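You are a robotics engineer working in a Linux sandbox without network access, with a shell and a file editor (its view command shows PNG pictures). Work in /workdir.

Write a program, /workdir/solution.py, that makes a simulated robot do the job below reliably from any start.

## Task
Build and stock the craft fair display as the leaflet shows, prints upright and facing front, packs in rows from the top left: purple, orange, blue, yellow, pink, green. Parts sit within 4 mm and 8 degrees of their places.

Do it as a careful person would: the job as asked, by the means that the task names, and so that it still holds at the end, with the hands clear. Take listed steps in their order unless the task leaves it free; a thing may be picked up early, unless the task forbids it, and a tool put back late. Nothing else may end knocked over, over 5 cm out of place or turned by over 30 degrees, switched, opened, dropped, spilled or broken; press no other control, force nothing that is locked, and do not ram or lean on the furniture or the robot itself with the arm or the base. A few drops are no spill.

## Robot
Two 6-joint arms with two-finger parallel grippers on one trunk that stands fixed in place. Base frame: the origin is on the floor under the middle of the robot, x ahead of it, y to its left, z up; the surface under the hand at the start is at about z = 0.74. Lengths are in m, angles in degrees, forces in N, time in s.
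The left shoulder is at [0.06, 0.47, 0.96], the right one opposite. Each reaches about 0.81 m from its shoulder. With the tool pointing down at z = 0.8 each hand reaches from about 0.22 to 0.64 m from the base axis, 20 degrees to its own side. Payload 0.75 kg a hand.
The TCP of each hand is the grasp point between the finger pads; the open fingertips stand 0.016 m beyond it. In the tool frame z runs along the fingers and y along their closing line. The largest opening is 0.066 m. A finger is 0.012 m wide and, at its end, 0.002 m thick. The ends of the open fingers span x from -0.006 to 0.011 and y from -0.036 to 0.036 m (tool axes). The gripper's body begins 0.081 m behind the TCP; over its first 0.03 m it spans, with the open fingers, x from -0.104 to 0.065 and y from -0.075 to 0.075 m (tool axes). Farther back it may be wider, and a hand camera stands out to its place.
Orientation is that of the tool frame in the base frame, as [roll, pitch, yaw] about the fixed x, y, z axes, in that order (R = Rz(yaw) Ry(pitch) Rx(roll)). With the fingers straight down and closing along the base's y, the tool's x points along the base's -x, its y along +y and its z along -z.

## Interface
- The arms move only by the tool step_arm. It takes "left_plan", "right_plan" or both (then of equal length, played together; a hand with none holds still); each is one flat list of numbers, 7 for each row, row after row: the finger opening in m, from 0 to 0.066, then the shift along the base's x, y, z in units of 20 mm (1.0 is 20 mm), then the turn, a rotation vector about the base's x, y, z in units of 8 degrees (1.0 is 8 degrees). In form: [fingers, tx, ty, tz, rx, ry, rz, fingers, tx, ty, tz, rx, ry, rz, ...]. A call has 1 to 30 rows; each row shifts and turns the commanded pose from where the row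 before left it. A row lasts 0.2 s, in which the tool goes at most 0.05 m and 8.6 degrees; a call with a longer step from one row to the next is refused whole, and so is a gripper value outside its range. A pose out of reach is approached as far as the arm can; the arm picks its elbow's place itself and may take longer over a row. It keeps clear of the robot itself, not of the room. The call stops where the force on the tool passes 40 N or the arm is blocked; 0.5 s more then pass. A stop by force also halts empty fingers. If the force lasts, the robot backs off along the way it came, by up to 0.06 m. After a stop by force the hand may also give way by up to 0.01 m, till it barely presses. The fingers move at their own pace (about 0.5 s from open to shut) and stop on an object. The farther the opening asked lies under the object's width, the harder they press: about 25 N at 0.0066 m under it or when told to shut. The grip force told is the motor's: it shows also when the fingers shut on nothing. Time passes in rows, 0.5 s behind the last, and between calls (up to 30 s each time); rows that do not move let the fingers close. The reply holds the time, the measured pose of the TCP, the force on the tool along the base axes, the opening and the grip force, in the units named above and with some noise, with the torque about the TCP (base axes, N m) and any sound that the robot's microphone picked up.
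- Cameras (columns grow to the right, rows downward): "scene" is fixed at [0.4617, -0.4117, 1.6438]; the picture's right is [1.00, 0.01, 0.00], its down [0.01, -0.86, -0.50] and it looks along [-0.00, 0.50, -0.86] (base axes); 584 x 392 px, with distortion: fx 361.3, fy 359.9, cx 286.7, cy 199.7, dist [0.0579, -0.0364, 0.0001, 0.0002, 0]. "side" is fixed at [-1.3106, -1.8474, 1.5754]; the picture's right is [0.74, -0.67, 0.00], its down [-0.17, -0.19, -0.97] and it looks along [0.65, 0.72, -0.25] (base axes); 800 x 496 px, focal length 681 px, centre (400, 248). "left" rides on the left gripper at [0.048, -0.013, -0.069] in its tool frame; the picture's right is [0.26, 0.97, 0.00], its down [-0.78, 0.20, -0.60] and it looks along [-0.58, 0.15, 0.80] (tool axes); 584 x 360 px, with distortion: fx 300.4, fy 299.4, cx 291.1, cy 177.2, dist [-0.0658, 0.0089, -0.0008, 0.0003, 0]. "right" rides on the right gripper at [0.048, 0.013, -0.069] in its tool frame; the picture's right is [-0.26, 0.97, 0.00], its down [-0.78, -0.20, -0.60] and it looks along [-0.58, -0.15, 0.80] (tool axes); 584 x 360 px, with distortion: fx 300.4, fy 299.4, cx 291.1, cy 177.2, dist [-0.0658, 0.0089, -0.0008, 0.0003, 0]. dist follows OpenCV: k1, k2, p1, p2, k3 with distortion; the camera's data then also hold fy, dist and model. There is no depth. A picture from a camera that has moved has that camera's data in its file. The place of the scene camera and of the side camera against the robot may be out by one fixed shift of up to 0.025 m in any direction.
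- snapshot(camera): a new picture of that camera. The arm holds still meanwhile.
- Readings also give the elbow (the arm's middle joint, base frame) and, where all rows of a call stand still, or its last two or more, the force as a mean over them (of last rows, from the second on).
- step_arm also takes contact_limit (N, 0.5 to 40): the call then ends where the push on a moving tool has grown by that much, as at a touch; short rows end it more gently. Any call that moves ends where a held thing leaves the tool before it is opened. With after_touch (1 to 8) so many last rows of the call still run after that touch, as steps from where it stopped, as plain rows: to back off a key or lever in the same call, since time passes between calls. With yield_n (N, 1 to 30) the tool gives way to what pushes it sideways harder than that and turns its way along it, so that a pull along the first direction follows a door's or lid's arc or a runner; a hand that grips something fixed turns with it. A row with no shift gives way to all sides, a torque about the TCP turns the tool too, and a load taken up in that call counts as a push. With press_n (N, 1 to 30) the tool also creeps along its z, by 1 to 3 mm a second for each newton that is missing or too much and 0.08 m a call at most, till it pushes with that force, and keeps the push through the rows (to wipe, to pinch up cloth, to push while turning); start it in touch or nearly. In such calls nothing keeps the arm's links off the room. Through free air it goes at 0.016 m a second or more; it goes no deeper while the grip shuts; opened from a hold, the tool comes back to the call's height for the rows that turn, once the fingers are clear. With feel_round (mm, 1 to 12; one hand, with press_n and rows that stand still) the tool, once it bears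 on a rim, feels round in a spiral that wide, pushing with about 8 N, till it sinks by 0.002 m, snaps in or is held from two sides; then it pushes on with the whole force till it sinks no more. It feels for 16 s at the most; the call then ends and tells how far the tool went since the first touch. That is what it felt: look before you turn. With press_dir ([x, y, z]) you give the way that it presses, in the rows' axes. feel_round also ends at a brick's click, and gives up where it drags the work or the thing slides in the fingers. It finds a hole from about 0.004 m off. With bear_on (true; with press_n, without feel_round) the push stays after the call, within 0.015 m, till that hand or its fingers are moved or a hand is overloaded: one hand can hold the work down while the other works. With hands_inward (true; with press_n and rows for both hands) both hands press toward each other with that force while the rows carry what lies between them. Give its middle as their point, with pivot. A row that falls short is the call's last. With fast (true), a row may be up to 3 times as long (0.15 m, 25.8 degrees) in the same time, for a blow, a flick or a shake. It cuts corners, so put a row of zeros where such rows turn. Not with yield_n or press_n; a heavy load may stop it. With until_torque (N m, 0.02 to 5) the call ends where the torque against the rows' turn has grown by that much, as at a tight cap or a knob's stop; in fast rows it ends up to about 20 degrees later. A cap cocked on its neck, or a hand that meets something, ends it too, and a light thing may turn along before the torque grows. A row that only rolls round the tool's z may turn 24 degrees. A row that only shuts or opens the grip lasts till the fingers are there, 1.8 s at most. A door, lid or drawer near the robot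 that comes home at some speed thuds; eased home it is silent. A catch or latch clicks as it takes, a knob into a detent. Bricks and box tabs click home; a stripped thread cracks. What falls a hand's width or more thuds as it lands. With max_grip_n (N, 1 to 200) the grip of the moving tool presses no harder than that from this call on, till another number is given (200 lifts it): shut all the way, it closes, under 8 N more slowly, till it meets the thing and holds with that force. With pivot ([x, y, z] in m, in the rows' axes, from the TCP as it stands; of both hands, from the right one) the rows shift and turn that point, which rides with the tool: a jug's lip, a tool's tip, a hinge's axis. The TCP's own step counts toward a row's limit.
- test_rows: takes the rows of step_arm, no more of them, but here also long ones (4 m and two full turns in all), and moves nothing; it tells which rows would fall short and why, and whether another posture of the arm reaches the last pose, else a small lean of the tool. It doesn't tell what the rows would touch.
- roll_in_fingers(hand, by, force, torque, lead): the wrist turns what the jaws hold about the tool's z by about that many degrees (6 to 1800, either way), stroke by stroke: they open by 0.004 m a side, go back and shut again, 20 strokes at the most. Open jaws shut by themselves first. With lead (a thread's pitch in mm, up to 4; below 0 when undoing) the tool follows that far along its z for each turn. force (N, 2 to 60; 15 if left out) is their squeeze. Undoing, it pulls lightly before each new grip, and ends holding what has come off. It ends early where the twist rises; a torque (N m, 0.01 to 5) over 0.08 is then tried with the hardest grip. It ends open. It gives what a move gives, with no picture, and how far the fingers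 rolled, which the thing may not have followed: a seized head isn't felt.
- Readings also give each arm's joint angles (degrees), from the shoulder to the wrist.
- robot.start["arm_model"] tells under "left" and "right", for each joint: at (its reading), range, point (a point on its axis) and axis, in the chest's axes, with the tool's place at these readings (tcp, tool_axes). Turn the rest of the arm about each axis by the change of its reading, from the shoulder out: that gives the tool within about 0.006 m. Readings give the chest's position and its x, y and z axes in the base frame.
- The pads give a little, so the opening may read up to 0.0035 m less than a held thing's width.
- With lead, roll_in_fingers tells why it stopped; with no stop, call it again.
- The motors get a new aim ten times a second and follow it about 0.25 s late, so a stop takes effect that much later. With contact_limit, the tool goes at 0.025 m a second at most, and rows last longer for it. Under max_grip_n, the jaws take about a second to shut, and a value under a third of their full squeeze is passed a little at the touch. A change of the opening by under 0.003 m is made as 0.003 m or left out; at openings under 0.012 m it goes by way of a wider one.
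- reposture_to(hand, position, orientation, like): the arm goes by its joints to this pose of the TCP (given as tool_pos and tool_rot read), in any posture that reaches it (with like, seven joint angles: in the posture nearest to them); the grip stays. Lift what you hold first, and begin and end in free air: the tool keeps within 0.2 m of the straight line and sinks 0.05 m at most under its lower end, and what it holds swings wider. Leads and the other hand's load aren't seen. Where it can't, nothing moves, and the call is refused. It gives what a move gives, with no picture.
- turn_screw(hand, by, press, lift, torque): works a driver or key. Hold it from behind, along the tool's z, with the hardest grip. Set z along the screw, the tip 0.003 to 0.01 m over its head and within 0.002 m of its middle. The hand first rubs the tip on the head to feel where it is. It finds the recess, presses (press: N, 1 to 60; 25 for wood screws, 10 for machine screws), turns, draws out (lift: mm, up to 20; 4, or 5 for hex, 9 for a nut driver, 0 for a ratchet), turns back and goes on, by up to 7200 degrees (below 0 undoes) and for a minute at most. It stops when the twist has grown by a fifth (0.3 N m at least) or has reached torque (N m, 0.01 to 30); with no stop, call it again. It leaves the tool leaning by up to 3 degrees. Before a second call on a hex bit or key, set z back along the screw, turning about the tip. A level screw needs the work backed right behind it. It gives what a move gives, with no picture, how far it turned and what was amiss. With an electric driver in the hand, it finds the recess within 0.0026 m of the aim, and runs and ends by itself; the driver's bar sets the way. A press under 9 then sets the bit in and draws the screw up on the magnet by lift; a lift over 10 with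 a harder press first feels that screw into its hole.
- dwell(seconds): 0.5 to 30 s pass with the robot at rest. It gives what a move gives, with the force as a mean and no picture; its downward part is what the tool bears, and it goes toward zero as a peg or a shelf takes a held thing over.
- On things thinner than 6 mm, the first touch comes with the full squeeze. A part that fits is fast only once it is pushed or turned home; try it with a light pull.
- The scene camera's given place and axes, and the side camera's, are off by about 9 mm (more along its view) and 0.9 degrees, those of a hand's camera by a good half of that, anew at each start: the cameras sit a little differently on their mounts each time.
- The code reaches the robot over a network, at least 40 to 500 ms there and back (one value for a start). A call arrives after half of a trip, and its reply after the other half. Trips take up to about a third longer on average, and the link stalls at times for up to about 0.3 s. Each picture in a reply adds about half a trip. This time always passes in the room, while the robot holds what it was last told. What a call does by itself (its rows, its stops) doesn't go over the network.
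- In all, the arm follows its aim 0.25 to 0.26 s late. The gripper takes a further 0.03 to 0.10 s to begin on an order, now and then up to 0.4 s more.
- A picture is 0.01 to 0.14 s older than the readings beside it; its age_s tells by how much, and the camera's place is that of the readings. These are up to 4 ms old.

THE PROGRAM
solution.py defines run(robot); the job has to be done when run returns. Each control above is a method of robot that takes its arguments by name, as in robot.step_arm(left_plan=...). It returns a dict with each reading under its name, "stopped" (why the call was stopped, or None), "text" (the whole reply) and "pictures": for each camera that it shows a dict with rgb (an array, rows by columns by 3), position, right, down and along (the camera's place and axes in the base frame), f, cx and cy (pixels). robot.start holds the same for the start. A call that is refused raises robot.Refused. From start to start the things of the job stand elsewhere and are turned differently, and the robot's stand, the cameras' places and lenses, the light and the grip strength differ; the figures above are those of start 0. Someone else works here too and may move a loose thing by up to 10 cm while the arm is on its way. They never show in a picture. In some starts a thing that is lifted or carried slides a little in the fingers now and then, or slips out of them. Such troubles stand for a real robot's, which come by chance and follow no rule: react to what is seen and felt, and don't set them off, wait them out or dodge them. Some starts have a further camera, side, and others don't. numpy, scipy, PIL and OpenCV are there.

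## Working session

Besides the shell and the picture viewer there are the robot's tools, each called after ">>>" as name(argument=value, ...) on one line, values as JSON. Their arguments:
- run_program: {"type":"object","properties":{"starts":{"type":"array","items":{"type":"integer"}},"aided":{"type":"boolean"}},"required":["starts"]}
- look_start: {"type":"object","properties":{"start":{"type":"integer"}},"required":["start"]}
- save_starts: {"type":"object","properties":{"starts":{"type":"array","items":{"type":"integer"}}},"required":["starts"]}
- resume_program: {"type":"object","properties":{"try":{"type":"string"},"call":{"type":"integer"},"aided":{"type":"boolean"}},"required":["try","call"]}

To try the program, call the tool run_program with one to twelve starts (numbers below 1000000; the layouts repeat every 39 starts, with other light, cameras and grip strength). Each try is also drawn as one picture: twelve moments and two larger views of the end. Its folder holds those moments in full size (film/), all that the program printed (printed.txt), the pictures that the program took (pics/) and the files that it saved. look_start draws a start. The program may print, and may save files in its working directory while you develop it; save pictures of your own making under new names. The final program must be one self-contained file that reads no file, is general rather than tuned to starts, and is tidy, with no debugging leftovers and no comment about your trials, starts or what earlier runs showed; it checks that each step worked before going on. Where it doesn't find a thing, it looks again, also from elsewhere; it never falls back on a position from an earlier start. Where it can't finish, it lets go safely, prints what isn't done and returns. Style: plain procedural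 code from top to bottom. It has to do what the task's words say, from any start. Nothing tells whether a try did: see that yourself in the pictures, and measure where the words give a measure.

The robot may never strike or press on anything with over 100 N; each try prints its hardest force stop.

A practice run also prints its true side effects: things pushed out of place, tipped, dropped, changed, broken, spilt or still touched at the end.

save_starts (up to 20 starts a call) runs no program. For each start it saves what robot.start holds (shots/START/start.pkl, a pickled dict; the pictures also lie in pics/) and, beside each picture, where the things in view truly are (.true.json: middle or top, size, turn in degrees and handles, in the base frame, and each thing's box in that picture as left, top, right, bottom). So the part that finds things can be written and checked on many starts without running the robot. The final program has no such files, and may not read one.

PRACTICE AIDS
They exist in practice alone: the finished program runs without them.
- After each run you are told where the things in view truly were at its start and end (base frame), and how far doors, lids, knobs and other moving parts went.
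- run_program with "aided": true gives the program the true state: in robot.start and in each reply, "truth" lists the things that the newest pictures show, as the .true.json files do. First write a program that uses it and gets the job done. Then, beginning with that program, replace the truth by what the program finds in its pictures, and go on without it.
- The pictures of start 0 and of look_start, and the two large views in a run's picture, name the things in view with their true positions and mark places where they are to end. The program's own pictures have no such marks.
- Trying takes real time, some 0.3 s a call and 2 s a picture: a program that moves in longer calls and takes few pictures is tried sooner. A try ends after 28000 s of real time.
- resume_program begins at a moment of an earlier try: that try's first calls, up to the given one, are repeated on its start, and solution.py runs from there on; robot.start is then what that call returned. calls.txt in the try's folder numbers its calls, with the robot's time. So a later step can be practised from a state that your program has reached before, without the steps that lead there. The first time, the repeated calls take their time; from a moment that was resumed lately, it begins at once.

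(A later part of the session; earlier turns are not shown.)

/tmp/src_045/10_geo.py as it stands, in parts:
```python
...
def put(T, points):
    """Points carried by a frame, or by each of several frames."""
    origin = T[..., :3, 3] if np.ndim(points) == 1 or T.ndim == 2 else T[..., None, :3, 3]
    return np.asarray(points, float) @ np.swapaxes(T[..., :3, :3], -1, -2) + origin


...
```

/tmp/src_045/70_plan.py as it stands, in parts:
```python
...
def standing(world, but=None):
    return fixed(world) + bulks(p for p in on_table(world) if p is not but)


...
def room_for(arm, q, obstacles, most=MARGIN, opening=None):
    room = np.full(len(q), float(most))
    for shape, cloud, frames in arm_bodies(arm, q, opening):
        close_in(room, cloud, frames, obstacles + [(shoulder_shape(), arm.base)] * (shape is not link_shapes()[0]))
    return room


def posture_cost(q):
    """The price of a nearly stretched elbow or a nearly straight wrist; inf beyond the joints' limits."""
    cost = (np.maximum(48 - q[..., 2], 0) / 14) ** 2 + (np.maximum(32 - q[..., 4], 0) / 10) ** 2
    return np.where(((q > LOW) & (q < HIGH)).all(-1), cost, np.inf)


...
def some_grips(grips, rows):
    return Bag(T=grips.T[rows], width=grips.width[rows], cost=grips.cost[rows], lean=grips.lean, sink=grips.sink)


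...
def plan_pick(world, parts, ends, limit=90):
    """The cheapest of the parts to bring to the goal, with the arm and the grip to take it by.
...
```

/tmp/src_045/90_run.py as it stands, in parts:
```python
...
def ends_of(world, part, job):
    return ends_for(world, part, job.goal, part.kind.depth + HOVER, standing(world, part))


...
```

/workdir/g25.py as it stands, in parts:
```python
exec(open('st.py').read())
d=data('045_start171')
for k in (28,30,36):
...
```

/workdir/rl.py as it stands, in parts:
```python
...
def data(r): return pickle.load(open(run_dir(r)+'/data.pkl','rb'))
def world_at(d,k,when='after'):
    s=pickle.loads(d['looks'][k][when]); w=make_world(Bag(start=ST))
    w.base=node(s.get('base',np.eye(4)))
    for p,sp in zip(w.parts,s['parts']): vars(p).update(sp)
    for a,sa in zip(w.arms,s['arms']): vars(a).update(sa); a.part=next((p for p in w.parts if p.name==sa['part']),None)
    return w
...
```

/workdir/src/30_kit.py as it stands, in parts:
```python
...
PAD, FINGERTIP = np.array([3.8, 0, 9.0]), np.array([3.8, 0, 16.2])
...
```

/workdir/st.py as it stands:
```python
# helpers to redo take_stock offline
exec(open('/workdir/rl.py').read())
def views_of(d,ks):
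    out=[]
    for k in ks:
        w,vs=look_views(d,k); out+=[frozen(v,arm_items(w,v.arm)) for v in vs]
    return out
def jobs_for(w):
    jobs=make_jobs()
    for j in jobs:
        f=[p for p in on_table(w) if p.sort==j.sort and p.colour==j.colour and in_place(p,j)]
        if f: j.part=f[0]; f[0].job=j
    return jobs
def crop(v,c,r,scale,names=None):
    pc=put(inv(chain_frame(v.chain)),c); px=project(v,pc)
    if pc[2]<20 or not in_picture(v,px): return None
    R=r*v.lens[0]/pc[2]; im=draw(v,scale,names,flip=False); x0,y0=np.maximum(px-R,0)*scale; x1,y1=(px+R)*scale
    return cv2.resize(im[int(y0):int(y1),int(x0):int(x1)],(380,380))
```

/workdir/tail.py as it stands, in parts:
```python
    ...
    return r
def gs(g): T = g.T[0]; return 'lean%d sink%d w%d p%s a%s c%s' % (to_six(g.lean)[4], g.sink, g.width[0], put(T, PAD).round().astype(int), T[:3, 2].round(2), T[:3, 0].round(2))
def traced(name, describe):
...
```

```bash
cd /workdir && cat > g29.py <<'EOF'
exec(open('st.py').read())
def gs(g): T = g.T[0]; return 'w%d p%s a%s c%s' % (g.width[0],put(T, PAD).round().astype(int), T[:3, 2].round(2), T[:3, 0].round(2))
d=data('045_start171'); w=world_at(d,25); jobs=jobs_for(w); job=jobs[4]; p=next(p for p in w.parts if p.name=='shelf 1'); print(p.state)
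ends=ends_of(w,p,job); ob=standing(w,p)
for a in w.arms:
    e=ends[a.name]
    for k in np.argsort(e.cost)[:12:2]:
        g=some_grips(p.kind.grips,[k]); print(a.name,round(e.cost[k],1),gs(g),e.q[k].round(),'room',room_for(a,e.q[k][None],ob,14,32).round(1),'posture',posture_cost(e.q[k]).round(1))
plan=plan_pick(w,[p],ends); print(plan.cost,plan.arm.name,gs(plan.grip),gs(plan.taken))
EOF
OMP_NUM_THREADS=1 python g29.py; grep -h -A12 "DO_JOB top shelf" runs/045_start17[37]/log.txt | grep -E "PICK|HAND|PUT"; for s in 173 177; do grep -v "play n" runs/045_start$s/log.txt | sed -n '/DO_JOB top shelf/,/DO_JOB sign/p' | grep -E "PICK|HAND|PUT|held" | cut -c1-150; done
```

```text
loose
left 19.0 w22 p[   3 -100   11] a[-0.26  0.97  0.  ] c[-0.97 -0.26  0.  ] [ 15.  58.  86. 111.  72. 123.] room [3.4] posture 0.0
left 19.0 w22 p[  3 100  11] a[ 0.26 -0.97  0.  ] c[0.97 0.26 0.  ] [ 15.  59.  84. 111.  72. 124.] room [3.4] posture 0.0
left 21.0 w22 p[   7 -100   11] a[-0.26  0.97  0.  ] c[-0.97 -0.26  0.  ] [ 15.  57.  87. 112.  72. 122.] room [3.4] posture 0.0
left 21.1 w22 p[  -7 -100   11] a[-0.26  0.97  0.  ] c[-0.97 -0.26  0.  ] [ 15.  59.  83. 111.  72. 125.] room [3.4] posture 0.0
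left 24.9 w20 p[  0 100  15] a[ 0.   -0.5  -0.87] c[ 0.   -0.87  0.5 ] [23. 49. 60. 29. 61. 99.] room [3.7] posture 0.0
left 24.9 w20 p[   0 -100   11] a[ 0.    0.5  -0.87] c[0.   0.87 0.5 ] [23. 50. 60. 29. 61. 99.] room [3.7] posture 0.0
right 36.6 w20 p[   0 -100   11] a[ 0.    0.97 -0.26] c[ 0.   -0.26 -0.97] [  24.   66.   53.   86.   63. -118.] room [2.9] posture 0.0
right 37.0 w20 p[  0 100  15] a[ 0.   -0.97 -0.26] c[ 0.    0.26 -0.97] [  24.   65.   53.   86.   63. -117.] room [2.9] posture 0.0
right 39.1 w20 p[   0 -100   19] a[ 0.    0.97 -0.26] c[ 0.   -0.26 -0.97] [  24.   65.   53.   86.   63. -117.] room [2.8] posture 0.0
right inf w22 p[ 7 75 11] a[0.87 0.5  0.  ] c[ 0.5  -0.87  0.  ] [  57.   91.   11. -114.   30.   23.] room [-5.3] posture inf
right inf w22 p[ 7 75 11] a[-0.97  0.26  0.  ] c[0.26 0.97 0.  ] [ 37.  87.  10.  82. 128. 166.] room [-3.4] posture inf
right inf w22 p[ 7 75 11] a[-0.97 -0.26  0.  ] c[-0.26  0.97  0.  ] [ 42.  87.  10.  74. 152. 160.] room [-8.] posture inf
37.60160266205233 left w20 p[  0 -12  15] a[ 0. -0. -1.] c[ 0.  1. -0.] w20 p[ 0 25 11] a[0. 0. 1.] c[ 0. -1.  0.]
 248.9 PICK_UP shelf 2 left cost 40.8 lean0 sink0 w20 p[ 0 50 15] a[ 0.   -0.26 -0.97] c[ 0.    0.97 -0.26] real 636
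 268.9 HAND_OVER lean0 sink0 w20 p[ 0  0 11] a[0. 0. 1.] c[ 0. -1.  0.] at [-139.  -45.  268.   -4. -150.  -73.] real 659
 409.7 PICK_UP shelf 3 left cost 35.9 lean0 sink0 w20 p[ 0  0 15] a[ 0. -0. -1.] c[ 0. -1.  0.] real 909
 423.9 HAND_OVER lean0 sink0 w20 p[   0 -100   11] a[ 0.    0.71 -0.71] c[0.   0.71 0.71] at [-70. -35. 213. -41. -65.  48.] real 926
 248.9 PICK_UP shelf 2 left cost 40.8 lean0 sink0 w20 p[ 0 50 15] a[ 0.   -0.26 -0.97] c[ 0.    0.97 -0.26] real 636
 268.9 HAND_OVER lean0 sink0 w20 p[ 0  0 11] a[0. 0. 1.] c[ 0. -1.  0.] at [-139.  -45.  268.   -4. -150.  -73.] real 659
 280.9        shelf 2 held 0.91/245 at [-135.6  -40.6  266.2   -2.4 -148.4  -72.5] moved [-0.2 -0.4 -0.4 -0.2  0.9  0.1] slip [-1.  -0.1 -0.   0.9 -0.
 293.7 HAND_OVER lean0 sink0 w22 p[ -3 100  11] a[ 0.26 -0.97  0.  ] c[0.97 0.26 0.  ] at [-135. -110.  200.   11. -145.  -58.] real 698
 299.2        shelf 2 held 0.83/120 at [-135.5 -111.2  196.7   10.2 -145.9  -58. ] moved [ 0.1 -0.5  0.4 -0.  -0.9  0.5] slip [ 1.3 -0.1  0.5  0.8 -0.
 310.6 PUT_IN left lean0 sink0 w22 p[-2 99 11] a[ 0.26 -0.97  0.  ] c[0.97 0.26 0.  ] to [28.  0. 69.] real 726
 320.2        shelf 2 held 0.91/136 at [  4.   -1.4 122.    0.1  -0.3   0.3] moved [-0.3  0.6  0.9 -0.2  0.2 -0.1] slip [-0.4 -0.  -1.2 -0.2 -0.  -0.2
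 331.5        shelf 2 held 0.83/221 at [29.8  0.8 69.3 -0.  -0.8  0.3] moved [ 0.7  0.7 -0.1  0.1 -0.5  0.3] slip [-0.3 -0.2 -1.4 -0.1  0.3  0.3] [   
 409.7 PICK_UP shelf 3 left cost 35.9 lean0 sink0 w20 p[ 0  0 15] a[ 0. -0. -1.] c[ 0. -1.  0.] real 909
 423.9 HAND_OVER lean0 sink0 w20 p[   0 -100   11] a[ 0.    0.71 -0.71] c[0.   0.71 0.71] at [-70. -35. 213. -41. -65.  48.] real 926
 435.7        shelf 3 held 0.88/189 at [-67.5 -33.6 216.7 -42.2 -64.9  49. ] moved [ 0.  -0.1 -3.3  0.3  0.3 -0. ] slip [-0.2  0.   2.3 -0.2 -0.3  0.1
 446.1 PUT_IN right lean0 sink0 w20 p[   0 -104   12] a[ 0.    0.7  -0.71] c[0.   0.71 0.7 ] to [28.  0. 69.] real 962
 451.3        shelf 3 held 0.77/254 at [  3.2   0.6 118.3  -0.6  -1.6   0.5] moved [-0.1 -0.5  0.4 -0.1 -1.3  0. ] slip [ 1.9  0.   2.2 -0.8  0.1 -0.9
 461.1        shelf 3 held 1.00/257 at [28.7  1.1 70.4  0.1 -0.2  0. ] moved [-0.2  0.4  0.3  0.   0.1 -0. ] slip [ 2.   0.1  2.1 -0.7  0.1 -0.9] [   
```

```bash
cd /workdir; ls; cat src/90_run*; cat st.py
```

```text
a1.py
a2.py
b1.py
b2.py
ba.py
bench.py
build.py
build2.py
c1.py
cams1.pkl
cams2.pkl
d1.py
d10.py
d11.py
d12.py
d13.py
d14.py
d15.py
d16.py
d17.py
d18.py
d2.py
d20.py
d21.py
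d22.py
d23.py
d24.py
d25.py
d26.py
d27.py
d28.py
d29.py
d3.py
d30.py
d31.py
d32.py
d4.py
d5.py
d6.py
d7.py
d8.py
d9.py
dev.py
dl.py
e1.py
e2.py
e3.py
e30.py
e31.py
e32.py
e33.py
e34.py
e35.py
e36.py
e37.py
e38.py
e4.py
e5.py
ed.py
f1.py
f2.py
finger.pkl
g1.pkl
g1.py
g10.py
g11.py
g12.py
g13.py
g14.py
g15.py
g2.py
g20.py
g21.py
g22.py
g23.py
g24.py
g25.py
g26.py
g27.py
g28.py
g29.py
g3.py
g4.py
g5.py
g6.py
g7.py
g8.py
g9.py
kin0.py
lay.pkl
lay.py
lay2.py
lg.sh
lib0.py
lu.py
m1.py
m2.py
m3.py
m4.py
m5.py
m6.py
m7.py
m8.py
mont.py
o1.txt
o2.txt
p1.py
p2.py
p3.py
pics
pk_fit.py
rl.py
rp.py
rr.py
runs
s1.py
shots
solution.py
sp_fit.py
src
st.py
st1.py
start0
t1.py
t2.py
t3.py
tail.py
tail2.py
unused.py
up.py
v
w1.py
w2.py
w3.py
x_body.py


# ---------------------------------------------------------------- the job

MOST_STEPS, MOST_SETBACKS = 80, 7


def make_part(world, kind, name, pose=None):
    part = Bag(kind=world.kinds[kind], sort=kind, name=name, state='missing', node=node(np.eye(4)), job=None, colour=None,
               home=None, seen=False, ways=np.zeros(1))
    part.chain = [part.node]
    if pose is not None:
        set_down(part, pose, 'stored')
        part.home = Bag(goal=pose, state='stored', rests_on=[])
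    return part


def set_down(part, pose, state):
    part.node, part.state = node(pose), state
    part.chain = [part.node]


def make_world(robot):
    world = Bag(robot=robot, fixtures=fixture_shapes(), kinds=part_kinds(), effort=0, base=node(np.eye(4)),
                room=room_shapes(), stand=block((-300, 190), (-600, 600), (600, 838), DARK),
                arms=[make_arm(robot.start, 'left', -1), make_arm(robot.start, 'right', 1)])
    world.parts = [make_part(world, 'side', f'side {k + 1}', frame(p)) for k, p in enumerate(RACKS)]
    world.parts += [make_part(world, 'pack', f'pack {k + 1}', frame(p)) for k, p in enumerate(PACK_HOLDERS)]
    world.parts += [make_part(world, 'shelf', f'shelf {k + 1}') for k in range(3)]
    world.parts += [make_part(world, 'sign', 'sign', frame(SIGN_HOLDER)), make_part(world, 'spray', 'spray'),
                    make_part(world, 'tag', 'tag', frame(TAG_HOLDER))]
    return world


def make_jobs():
    """The leaflet's steps, in its order."""
    def job(name, sort, goal, rests_on=(), colour=None):
        return Bag(name=name, sort=sort, goal=goal, rests_on=list(rests_on), colour=colour, state='placed', part=None,
                   askew=False, setbacks=0)

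    sides = [job(f'{name} side', 'side', frame((0, y, 3))) for name, y in zip(('left', 'right'), SIDE_SLOTS)]
    shelves = [job(f'{name} shelf', 'shelf', frame((x, 0, z - NOTCH_DEPTH)), sides)
               for name, (x, z) in zip(('bottom', 'middle', 'top'), STEPS)]
    packs = []
    for k, colour in enumerate(PACK_HUES):
        shelf = shelves[2 - k // 2]
        slot = shelf.goal @ frame((0, 40 - 80 * (k % 2), SHELF_HEIGHT - PACK_DEPTH))
        packs.append(job(f'{colour} pack', 'pack', slot, [shelf], colour))
    return [*sides, *shelves, job('sign', 'sign', frame(SIGN_SLOT), sides), *packs,
            job('tester spray', 'spray', frame(POCKET, turn(Z, -90))), job('price tag', 'tag', frame(TAG_SLOT))]


def plan_held(world, arm, job, ends):
    """How the held part gets to its goal: straight from this hand, with its way round, or by a handover."""
    part, grip = arm.part, held_grip(arm)
    costs = [station_costs(arm, part.kind, grip, job.goal @ spin(2, t), part.kind.depth + HOVER, standing(world))[0][0]
             for t in part.kind.turns]
    limit = min(min(costs), 90)
    plan = Bag(taken=None, way=part.kind.turns[np.argmin(costs)]) if min(costs) < 90 else None
    for twice in (False, True):
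        if limit > ends[arm.name].cost.min() + 3 * HANDOVER_COST * (1 + twice) or plan is None:
            found = plan_from(world, part, arm, grip, np.zeros(1), arm.q[None], ends, limit, twice)
            if found:
                plan, limit = found, found.cost
    if plan is None:
        raise Setback(f'no way to bring the {part.name} to its place')
    return plan


def holder(world):
    return next((arm for arm in world.arms if arm.part), None)


def ends_of(world, part, job):
    return ends_for(world, part, job.goal, part.kind.depth + HOVER, standing(world, part))


def bring(world, job, ends):
    """Bring the held part to the job's goal, from hand to hand if need be."""
    for _ in range(4):
        plan = plan_held(world, holder(world), job, ends)
        if not plan.taken:
            return put_in(world, holder(world), job, plan.way)
        hand_over(world, plan)
    raise Setback('no grip reaches the place')


def put_back(world, jobs):
    """Put the held part into its holder, or upright on a free spot of the mat, or at worst down as it is held."""
    part = holder(world).part
    place = part.home or resting_place(world, jobs, part)
    try:
        bring(world, place, ends_of(world, part, place))
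    except Setback:
        arm = holder(world)
        if not arm:
            raise
        get_clear(world)
        spots = free_spots(world, jobs, part, (tool_at(arm, PARKED) @ in_hand(arm))[:3, :3])
        pose = min(spots, key=lambda T: station_costs(arm, part.kind, held_grip(arm), T, HOVER, standing(world))[0][0])
        put_in(world, arm, Bag(goal=pose, state='loose', rests_on=[]), 0)


def surroundings_at(world, jobs, part):
    """What will stand on the table when the part's turn comes at the latest."""
    earlier = jobs[:max(k for k, job in enumerate(jobs) if job.sort == part.sort)]
    staying = [p for p in on_table(world) if p is not part and all(p.sort != job.sort for job in earlier)]
    return fixed(world) + bulks(staying) + [(world.kinds[job.sort].bulk, job.goal) for job in earlier]


def off_the_mat(part):
    """Whether the part leans or lies on something."""
    T = pose_of(part)
    return np.abs(T[2, :3]).max() < 0.99 or put(T, part.kind.cloud.bundles)[..., 2].min() > 5


def in_the_way(world, jobs, part):
    """Whether the part lies where the display is to stand, or would be shut in by it."""
    pose, room = pose_of(part), np.full(1, 20.0)
    close_in(room, part.kind.cloud, pose[None], [(world.kinds[job.sort].bulk, job.goal) for job in jobs if not job.part])
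    return room[0] < 20 or ease(world, part, pose, surroundings_at(world, jobs, part)) > ease(world, part, pose, standing(world, part)) + 12


def free_spots(world, jobs, part, R):
    """Poses on the mat at which the part, turned by R, is clear of the rest and of the display, the best first."""
    rng, count = np.random.default_rng(world.effort), 400
    points = part.kind.cloud.bundles.reshape(-1, 3) @ R.T
    middles = rng.uniform([-165, -410, 0], [20, 410, 0], (count, 3))
    poses = frame(middles - [*(R @ part.kind.shape.centre)[:2], points[:, 2].min()], R)
    room = np.minimum(480 - np.abs(middles[:, 1]) - np.ptp(points[:, 1]) / 2, 75)
    close_in(room, part.kind.cloud, poses, standing(world, part)[2:] + [(world.kinds[job.sort].bulk, job.goal) for job in jobs])
    order = np.argsort(np.abs(middles[:, 1] - pose_of(part)[1, 3]) / 30 + 30 * (np.abs(middles[:, 1]) < 180) - room)
    return [poses[k] for k in order[:20] if room[k] > 15 or k == order[0]]


def resting_place(world, jobs, part):
    """A place on the mat where the part can stand till it is needed."""
    spots, later = free_spots(world, jobs, part, turn(Z, -90 * (part.sort == 'spray'))), surroundings_at(world, jobs, part)
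    return Bag(goal=next((T for T in spots[:10] if ease(world, part, T, later) < 8), spots[0]), state='loose', rests_on=[])


def carry(world, plan, place, ends):
    pick_up(world, plan)
    if plan.taken:
        hand_over(world, plan)
    bring(world, place, ends)


def clear_the_way(world, jobs, job):
    """Move a loose part to a free spot if the job would shut it in. Tells whether one was moved."""
    for part in on_table(world):
        if part.state == 'loose' and not part.home and part.sort != job.sort and in_the_way(world, jobs, part):
            place = resting_place(world, jobs, part)
            ends = ends_of(world, part, place)
            plan = plan_pick(world, [part], ends, 60)
            if plan:
                carry(world, plan, place, ends)
                return True
    return False


def do_job(world, jobs, job):
    def suits(part):
        return part.sort == job.sort and part.colour == job.colour and not part.job

    if holder(world) and (not suits(holder(world).part) or job.setbacks % 4 == 3):
        put_back(world, jobs)
        return take_stock(world, jobs)
    if holder(world):
        part = holder(world).part
        bring(world, job, ends_of(world, part, job))
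    elif job.setbacks < 3 and clear_the_way(world, jobs, job):
        return
    else:
        parts = [p for p in on_table(world) if suits(p)]
        if not parts or (job.setbacks < 3 and any(suits(p) for p in lost_parts(world))):
            raise Setback('the part is not found')
        strays = [p for p in parts if p.state != 'stored' and len(parts) > 1]
        urgent = [p for p in strays if p.home or off_the_mat(p)] or [p for p in strays if in_the_way(world, jobs, p)]
        ends = ends_of(world, (urgent or parts)[0], job)
        plan = plan_pick(world, urgent, ends) or plan_pick(world, parts, ends)
        if plan is None:
            plan = plan_slide(world, parts[job.setbacks % len(parts)]) if job.setbacks else None
            if plan:
                slide(world, plan)
            raise Setback(f'the {plan.part.name} had to be slid to where it can be taken' if plan else 'no way to take the part')
        part = plan.part
        carry(world, plan, job, ends)
    job.part, job.askew, part.job = part, False, job


def overview(world, views, times, reach=0, tries=30):
    """Add views from above till each spot of the mat, and as far as reach around it, is in so many of them."""
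    spots = cells((-205 - reach / 5, 160 + reach * 0.7), (-450 - reach, 460 + reach), 28)
    spots[..., 2] = ground_under(world, spots) + 20
    for _ in range(5):
        survey(world, views)
        short = (np.full(spots.shape[:2], times) - sum(laid_out(view, spots)[1] for view in views)).clip(0)
        short *= np.all([distance_to(shape, put(inv(T), spots)) > 12 for shape, T in standing(world)[3:]], 0)
        arms = []
        for arm in world.arms:
            points = np.repeat(spots.reshape(-1, 3), (short * (spots[..., 1] * arm.side < 0)).ravel(), 0)
            other, world.effort = other_arm(world, arm), world.effort + 1
            if len(points) > 5 * times or (tries > 100 and len(arm.fixes) < 3):
                points = points if len(points) else spots.reshape(-1, 3)
                q = find_view(world, arm, points[::1 + len(points) // 200], 330, 450, swept_by(other, other.plan[-1:]), (50, 90), 3)
                if q is not None:
                    go_empty(world, arm, q, WIDE_OPEN)
                    arms.append(arm)
        if not arms:
            break
        move(world)
        for arm in arms:
            m = look(world, [arm], tries=tries)
            views += m.views if m else []
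    return views


def has_bearings(world):
    return all(len(arm.fixes) >= 2 for arm in world.arms)


def get_bearings(world):
    """Learn how the cameras sit and where the arms stand at the board. Gives views of the whole table."""
    scenes = [scene_view(world, world.robot.start['pictures']['scene'])]
    calibrate_cameras(world)
    for attempt in range(4):
        scenes.append(scene_view(world, world.robot.snapshot(camera='scene')['pictures']['scene']))
        if find_board(world, scenes):
            views = overview(world, [], 2, tries=400)
            if has_bearings(world):
                return views
        for arm in world.arms:
            follow(arm, [arm.q, PARKED - [25, 15 + 8 * attempt, 0, 0, 0, 0]])
        move(world)
    raise Setback('the board is not found')


def follow_base(world, jobs, views):
    """If the base has been pushed, take the places and the parts in it along."""
    was = world.base.T
    furnish(world, views)
    doubt(world.base, [4, 4, 0.01, 0.01, 0.01, 1.5])
    m = fit(views, [world.base], {'base'}, 100)
    shift, ends = world.base.T @ inv(was), np.outer([-170, 170], Y)
    if share_found(m, ['base'])[0] < 0.7 or length(put(shift, ends) - ends).max() < 1:
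        world.base.T = was
        return
    for job in jobs:
        job.goal = shift @ job.goal
    for part in world.parts:
        if part.state == 'placed':
            set_down(part, shift @ pose_of(part), 'placed')


def review(world, jobs, views):
    """Check the parts on the table against the views, and which of the jobs are done."""
    for part in on_table(world):
        was, state = pose_of(part), part.state
        doubt_part(part)
        furnish(world, views)
        m = seek(views, part, [], set(), [0.25, 1, 3], 0.86 if state == 'loose' else 0.62)
        shift = length(put(pose_of(part), part.kind.cloud.bundles) - put(was, part.kind.cloud.bundles)).max()
        if not sees(m, part) or (state != 'loose' and shift < 3):
            set_down(part, was, 'missing' if refutes(m, part) else state)
        part.seen = True
        if not could_be(world, part, pose_of(part), state):
            set_down(part, was, 'missing')
    for job in reversed(jobs):
        fitting = [p for p in on_table(world) if p.sort == job.sort and p.colour == job.colour and in_place(p, job)]
        laden = job.part and any(j.part and any(job is under for under in j.rests_on) for j in jobs)
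        job.part, job.askew = fitting[0] if fitting else job.part if laden else None, not fitting
        if job.part:
            set_down(job.part, way_round(job.part, job.goal), 'placed')
    for part in world.parts:
        part.job = next((job for job in jobs if job.part is part), None)


def tell_colours(world, views):
    packs = [p for p in on_table(world) if p.sort == 'pack' and p.state != 'placed']
    taken = [p.colour for p in world.parts if p.sort == 'pack' and p.state in ('placed', 'held')]
    survey(world, views)
    votes = np.array([colour_votes(views, p) for p in packs]).reshape(-1, len(PACK_HUES))
    for i, j in zip(*linear_sum_assignment(votes - 9 * np.isin(list(PACK_HUES), taken), maximize=True)):
        packs[i].colour = list(PACK_HUES)[j]


def look_round(world, views, part):
    """Add near views, from all sides, of the spot where the part was last."""
    spot = frame(put(pose_of(part), part.kind.shape.centre) * [1, 1, 0])
    points, unknown = put(spot, grid((-80, 0, 80), (-80, 0, 80), (20, 70))), (block((-130, 130), (-130, 130), (0, 100), MIXED), spot)
    for arm in world.arms:
        other = other_arm(world, arm)
        travel(world, other, PARKED)
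        for slope, heading in [((25, 50), (-126, -45)), ((25, 50), (-30, 30)), ((25, 50), (45, 126)), ((60, 90), (-126, 126))]:
            q = find_view(world, arm, points, 230, 360, swept_by(other, [PARKED]) + [unknown], slope, 3, heading)
            if q is not None:
                go_empty(world, arm, q, WIDE_OPEN)
                move(world)
                m = look(world, [arm])
                views += m.views if m else []
        move(world)
    survey(world, views)


def lost_parts(world):
    return [p for p in world.parts if p.state == 'missing' and p.seen]


def find_parts(world, jobs, views, parts, visited):
    """Search for the missing parts. One that was seen before is looked for from near by, unless that spot has been visited."""
    survey(world, views)
    for part in parts:
        if part.seen and all(length(pose_of(part)[:2, 3] - spot) > 80 for spot in visited):
            visited.append(pose_of(part)[:2, 3])
            look_round(world, views, part)
        find_part(world, views, jobs, part)


def take_stock(world, jobs, views=None):
    """Look over the whole table, and from further places for as long as a part is missing."""
    views, visited = views or overview(world, [], 1), []
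    follow_base(world, jobs, views)
    find_parts(world, jobs, views, lost_parts(world), visited)
    for times in (2, 3, None):
        review(world, jobs, views)
        find_parts(world, jobs, views, [p for p in world.parts if p.state == 'missing'], visited)
        tell_colours(world, views)
        if times is None or all(p.state != 'missing' for p in world.parts):
            return review(world, jobs, views)
        overview(world, views, times, 100)


def build(world, jobs):
    """Work through the jobs. At first, after each setback and at the end, look over the whole table."""
    stale = True
    for _ in range(MOST_STEPS):
        job = next((job for job in jobs if not job.part), None)
        if job and job.setbacks >= MOST_SETBACKS + stale:
            return
        try:
            if stale or job is None:
                get_clear(world)
                if not holder(world):
                    take_stock(world, jobs, None if has_bearings(world) else get_bearings(world))
                stale = False
                if all(job.part for job in jobs):
                    return
            else:
                world.effort = job.setbacks
                do_job(world, jobs, job)
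        except Setback as setback:
            print(f'{job.name if job else "last check"}: {setback}')
            stale, world.effort = True, world.effort + 1
            if job:
                job.setbacks += 1


def withdraw(world, jobs):
    """Put down what is still held, and take the hands clear of the table."""
    for world.effort in range(3):
        try:
            get_clear(world)
            if holder(world):
                put_back(world, jobs)
            for arm in world.arms:
                travel(world, arm, PARKED)
            return move(world)
        except Setback as setback:
            print(f'withdrawing: {setback}')


def run(robot):
    world, jobs = make_world(robot), make_jobs()
    build(world, jobs)
    withdraw(world, jobs)
    undone = [job.name for job in jobs if not job.part or job.askew]
    print('Not done: ' + ', '.join(undone) if undone else 'The display is built and stocked.')
# helpers to redo take_stock offline
exec(open('/workdir/rl.py').read())
def views_of(d,ks):
    out=[]
    for k in ks:
        w,vs=look_views(d,k); out+=[frozen(v,arm_items(w,v.arm)) for v in vs]
    return out
def jobs_for(w):
    jobs=make_jobs()
    for j in jobs:
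        f=[p for p in on_table(w) if p.sort==j.sort and p.colour==j.colour and in_place(p,j)]
        if f: j.part=f[0]; f[0].job=j
    return jobs
def crop(v,c,r,scale,names=None):
    pc=put(inv(chain_frame(v.chain)),c); px=project(v,pc)
    if pc[2]<20 or not in_picture(v,px): return None
    R=r*v.lens[0]/pc[2]; im=draw(v,scale,names,flip=False); x0,y0=np.maximum(px-R,0)*scale; x1,y1=(px+R)*scale
    return cv2.resize(im[int(y0):int(y1),int(x0):int(x1)],(380,380))
```

```bash
cd /workdir; tail -60 runs/045_start174/log.txt; cat runs/045_start174/printed.txt | tail
```

```text
 712.9     play n372 r 2 at [ -40.7 -150.5   72.1] miss [ 1.4  0.7 -0.5] dq [-0.03  0.31 -0.47 -0.16  0.14  0.28] w 32.8 F [-4.7 -3.9  2.4]
 714.0     play n373 r 1 at [ -41.7 -150.8   72.4] miss [0.4 0.4 0.8] dq [-0.01  0.02 -0.21 -0.19  0.19  0.2 ] w 32.8 F [ 7.2  3.3 -4.6]
 715.4     play n374 r 3 at [ -43.1 -151.7   59. ] miss [-1.  -0.6 -1.7] dq [-0.    0.09  0.19  0.11 -0.03 -0.46] w 32.8 F [ 0.3 -1.   2. ]
 716.7     play n375 r 2 at [ -41.8 -150.9   57.1] miss [0.3 0.2 2. ] dq [-0.01 -0.18 -0.12 -0.3   0.19  0.27] w 32.8 F [-6.  -4.7  3.9]
 716.7   look#74 n377 1.0s known 0.90/571 l [-0.  -0.3 -0.2 -0.1 -0.1 -0. ] r [ 0.5  0.2  0.   0.1 -0.1 -0.2]
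 716.7        spray held 0.85/281 at [ -41.6 -141.3    4.     0.    -0.2  -89.8] moved [-0.3  0.3  0.3  0.1 -0.1  0.1] slip [ 0.4  0.  -0.1 -0.8  0.1  0. ] [  0. -90. -78. -90.]
 719.6     play n378 r 2 at [ -40.8 -150.2   56.6] miss [ 0.6  0.2 -0.6] dq [-0.02  0.09  0.14  0.74 -0.25 -1.02] w 46.0 F [-2.7 -2.4  3.1]
 721.6     play n379 r 5 at [ -40.9 -185.1   92.1] miss [-0.5  0.6  0.2] dq [ 0.04  0.01  0.    0.17  0.1  -0.13] w 46.0 F [ 5.6  3.6 -4.1]
 721.6   look#75 n381 1.2s known 0.94/726 l [-0.1 -0.2 -0.4 -0.1 -0.1 -0. ] r [ 0.2  0.3  0.1  0.  -0.   0. ]
 721.6        spray placed 0.83/311 at [ -41.5 -141.3    3.9   -0.1    0.   -89.9] moved [ 0.   0.1 -0.1 -0.2  0.  -0. ] [   0. -103.  -95. -103.]
 721.6 DO_JOB price tag real 1556
 721.6 PICK_UP tag left cost 2.6 lean0 sink0 w3 p[ 0  0 40] a[ 0.   -0.26 -0.97] c[ 0.    0.97 -0.26] real 1556
 727.4     play n382 l 15 at [-132.6  139.6   99. ] miss [-2.9 -1.8 -1. ] dq [ 0.08 -0.15  0.69  1.43 -0.71 -1.78] w 66.0 F [ 1.5 -0.7  2. ]
 727.4   look#76 n383 0.4s known 0.97/709 l [-0.1 -0.1 -0.2 -0.1 -0.  -0. ]
 727.4        tag stored 1.00/49 at [-130.2  130.     2.     0.1    0.     0. ] moved [-0.2  0.  -0.   0.1  0.   0. ]
 729.7     play n384 l 3 at [-132.2  137.5   76.3] miss [-2.1  2.  -1.4] dq [-0.16 -0.02  0.38  0.32  0.17 -0.64] w 14.8 F [-4.5  3.8  1.7]
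 731.4     play n385 l 4 at [-129.7  128.3   51.7] miss [ 0.5 -0.3  0. ] dq [ 0.13  0.04 -0.13 -0.49 -0.03  0.54] w 14.8 F [-4.7  2.9  1.8]
 732.9     play n386 l 2 at [-129.4  127.9   51.7] miss [ 0.3 -0.4 -0. ] dq [-0.02  0.05 -0.06  0.15 -0.02 -0.14] w 1.6 F [-4.4  3.4  2.3]
 734.8     play n387 l 5 at [-129.7  127.5   88.3] miss [-0.4 -0.3  0.6] dq [ 0.05 -0.03 -0.12 -0.06  0.27  0.25] w 1.6 F [-0.2  0.2 -4.9]
 734.8 PUT_IN left lean0 sink0 w3 p[ 0 -1 40] a[ 0.   -0.26 -0.97] c[ 0.    0.97 -0.26] to [-48. 141.   2.] real 1576
 734.8   SHORT right 2.7
 742.9     play n389 l 7 at [-45.6 136.1 117.9] miss [ 2.5 -2.7  0.2] dq [-0.07  0.56 -0.92  0.55  0.36 -0.35] w 1.6 F [-5.   2.5  0.7]
 742.9     play n389 r 30 at [-150.1   53.1  143.3] miss [-1.8 -1.1  2.8] dq [ 0.04 -0.71  0.94  0.44 -0.22 -0.47] w 66.0 F [-5.5 -5.6  0.4]
 742.9   look#77 n391 0.6s known 0.96/900 r [-0.2  0.4 -0.2  0.1  0.   0. ] l [-0.3  0.  -0.1 -0.1 -0.1  0.1]
 742.9        tag held 0.91/137 at [-45.7 137.7  68.2  -0.7   0.1  -0.1] moved [ 0.  -0.1 -0.  -0.2 -0.1  0. ] slip [ 1.  -0.1 -0.1 -0.  -0.2 -0.1]
 745.7     play n392 l 4 at [-48.5 137.7  83.1] miss [-0.6 -0.8  1.2] dq [ 0.11 -0.41  0.52  0.23 -0.68 -0.1 ] w 1.6 F [ 1.9 -0.3  2. ]
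 747.2     play n393 l 3 at [-48.4 139.   74.1] miss [-0.5  0.4 -0.8] dq [-0.06  0.13 -0.06  0.11  0.23 -0.28] w 1.6 F [-5.6  2.7  1.6]
 748.5     play n394 l 2 at [-47.9 138.5  68.8] miss [-0.  -0.1 -0.1] dq [ 0.04  0.08 -0.16 -0.16  0.2   0.03] w 1.6 F [0.2 0.  2.6]
 750.0     play n395 l 3 at [-47.8 138.5  58.9] miss [ 0.2 -0.1  2. ] dq [ 0.05 -0.2  -0.15 -0.29  0.34  0.28] w 1.6 F [ 1.3 -0.8  2.4]
 751.5     play n396 l 3 at [-47.2 138.8  51.5] miss [0.7 0.2 1.6] dq [ 0.07 -0.1  -0.27 -0.6   0.35  0.81] w 1.6 F [-0.4 -0.4  6.9]
 751.5   look#78 n398 0.6s known 0.97/790 r [-0.2  0.5 -0.   0.1  0.   0. ] l [-0.3 -0.1 -0.4 -0.1 -0.1 -0.1]
 751.5        tag held 0.94/83 at [-47.5 141.3   1.8   0.5   0.2   0.3] moved [-0.2 -0.2  0.2  0.2  0.3  0. ] slip [ 1.  -0.   0.2  0.3  0.  -0.1]
 753.8     play n399 l 2 at [-47.6 138.4  50.6] miss [-0.1 -0.1 -1.1] dq [-0.12  0.19 -0.04  0.48  0.03 -0.66] w 14.8 F [ 0.2 -0.8  2.4]
 755.7     play n400 l 5 at [-47.8 150.8  97.2] miss [-0.2 -0.3 -1.7] dq [ 0.06  0.35 -0.27 -0.12  0.28  0.07] w 14.8 F [-1.1  0.2 -4. ]
 755.7   look#79 n402 0.6s known 0.96/1020 r [-0.3  0.8  0.2  0.1  0.   0. ] l [-0.2 -0.1 -0.2 -0.1 -0.1 -0. ]
 755.7        tag placed 0.95/101 at [-47.8 141.1   1.8   0.2   0.2  -0.1] moved [-0.3 -0.3 -0.  -0.3  0.  -0.4]
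 755.7 GET_CLEAR  real 1618
 755.7 TAKE_STOCK
 761.4     play n403 l 10 at [-40.5 401.1 219.7] miss [ 1.  -4.6 -0.2] dq [ 0.49 -0.04  0.04  0.31 -0.4   0.18] w 66.0 F [ 1.2 -0.5 -3.4]
 761.4     play n403 r 17 at [ -23.1 -398.   221.2] miss [-0.9 -1.  -1.3] dq [-0.02 -0.14  0.35 -0.41 -0.17  0.31] w 66.0 F [ 2.1 -0.3 -3.3]
 761.4   look#80 n404 0.2s known 0.96/469 l [-0.6 -0.  -0.2 -0.1  0.  -0.1]
 761.4   look#81 n405 0.2s known 0.97/678 r [-0.7  0.6 -0.1  0.1 -0.   0.1]
 766.4     play n406 l 14 at [ 94.7 107.1 273. ] miss [ 4.2 -0.  -1.3] dq [-0.5   0.33 -0.6   0.77 -0.77 -1.37] w 66.0 F [-7.8  7.8 -2.2]
 766.4     play n406 r 8 at [ -84.9 -509.5  224.7] miss [ 0.3  1.5 -1.5] dq [ 0.06 -0.15  0.46  0.31 -0.7   0.33] w 66.0 F [6.6 0.  0.5]
 766.4   look#82 n407 0.2s known 0.94/446 l [-0.3  0.  -0.2 -0.1 -0.1 -0. ]
 766.4   look#83 n408 0.2s known 0.98/372 r [-0.4  0.6 -0.2  0.   0.1  0.1]
 772.2     play n409 l 5 at [ 27.3  69.  290.4] miss [-0.4  0.9  0.9] dq [-0.04 -0.64  1.01 -0.16 -0.69  0.18] w 66.0 F [ 7.1 -8.5  0.7]
 772.2     play n409 r 17 at [  14.3 -101.6  261.4] miss [-2.6  1.2  1. ] dq [ 0.15 -0.03 -0.17 -0.24  0.52 -0.61] w 66.0 F [-7.1 -4.5  0.3]
 772.2   look#84 n410 0.2s known 0.95/495 l [-0.2  0.2 -0.  -0.  -0.  -0. ]
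 772.2   look#85 n411 0.2s known 0.91/696 r [ 0.   0.8  0.5  0.  -0.   0. ]
 775.9     play n412 r 6 at [ 13.8 -70.6 276.7] miss [-0.2 -0.2  3.1] dq [-0.14 -0.08 -0.29  0.18  0.54 -0.14] w 66.0 F [ 7.   4.4 -1.3]
 775.9   look#86 n413 0.2s known 0.90/710 r [ 0.3  0.1  0.6  0.1 -0.  -0. ]
 779.6     play n414 r 7 at [ 18.4 -87.  290.4] miss [ 1.1 -1.1 -2.3] dq [-0.07 -0.2   0.63 -0.22 -0.5   0.08] w 66.0 F [-8.2 -4.1 -1. ]
 779.6   look#87 n415 0.2s known 0.91/674 r [ 0.1  0.8  0.3  0.1 -0.   0. ]
 779.6   stock 10s []
 779.6 GET_CLEAR  real 1670
 791.1     play n416 l 24 at [-127.7  349.7  343.5] miss [-0.6  0.2 -1.6] dq [ 0.22  0.37 -0.12 -0.35  0.55  0.34] w 66.0 F [ 6.2 -2.8  2.3]
 791.1     play n416 r 14 at [-127.1 -463.3  343. ] miss [ 0.5 -0.2 -2.4] dq [-0.18 -0.42  0.92  0.19 -1.21  0.59] w 66.0 F [5.5 1.1 2.1]
 791.1 left errors [-0.58  0.01  0.34  0.02 -0.18  0.01  0.11  0.31  0.29 -0.57  0.59 -2.1   0.   -0.04  0.01 -0.04 -0.05  0.  ] mount [ 4.14  5.86  2.12 -0.78  0.14 -0.17] board [490.53  56.7  745.3   -0.09   0.39   0.1 ]
 791.1 right errors [-0.75 -0.22  0.72  0.11 -0.15  0.01  0.08  0.46 -0.37 -0.7   1.77  2.14 -0.   -0.06  0.11  0.17 -0.2   0.  ] mount [-2.13  1.29 -3.91 -0.07  0.11 -0.21] board [490.79  55.38 746.95   0.04   0.21  -0.09]
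middle shelf: the shelf 3 has slipped out
Not done: bottom shelf
sim 791 s, real 1687 s, cpu 158 s, from 14:58:39, calls 416, done 14
```

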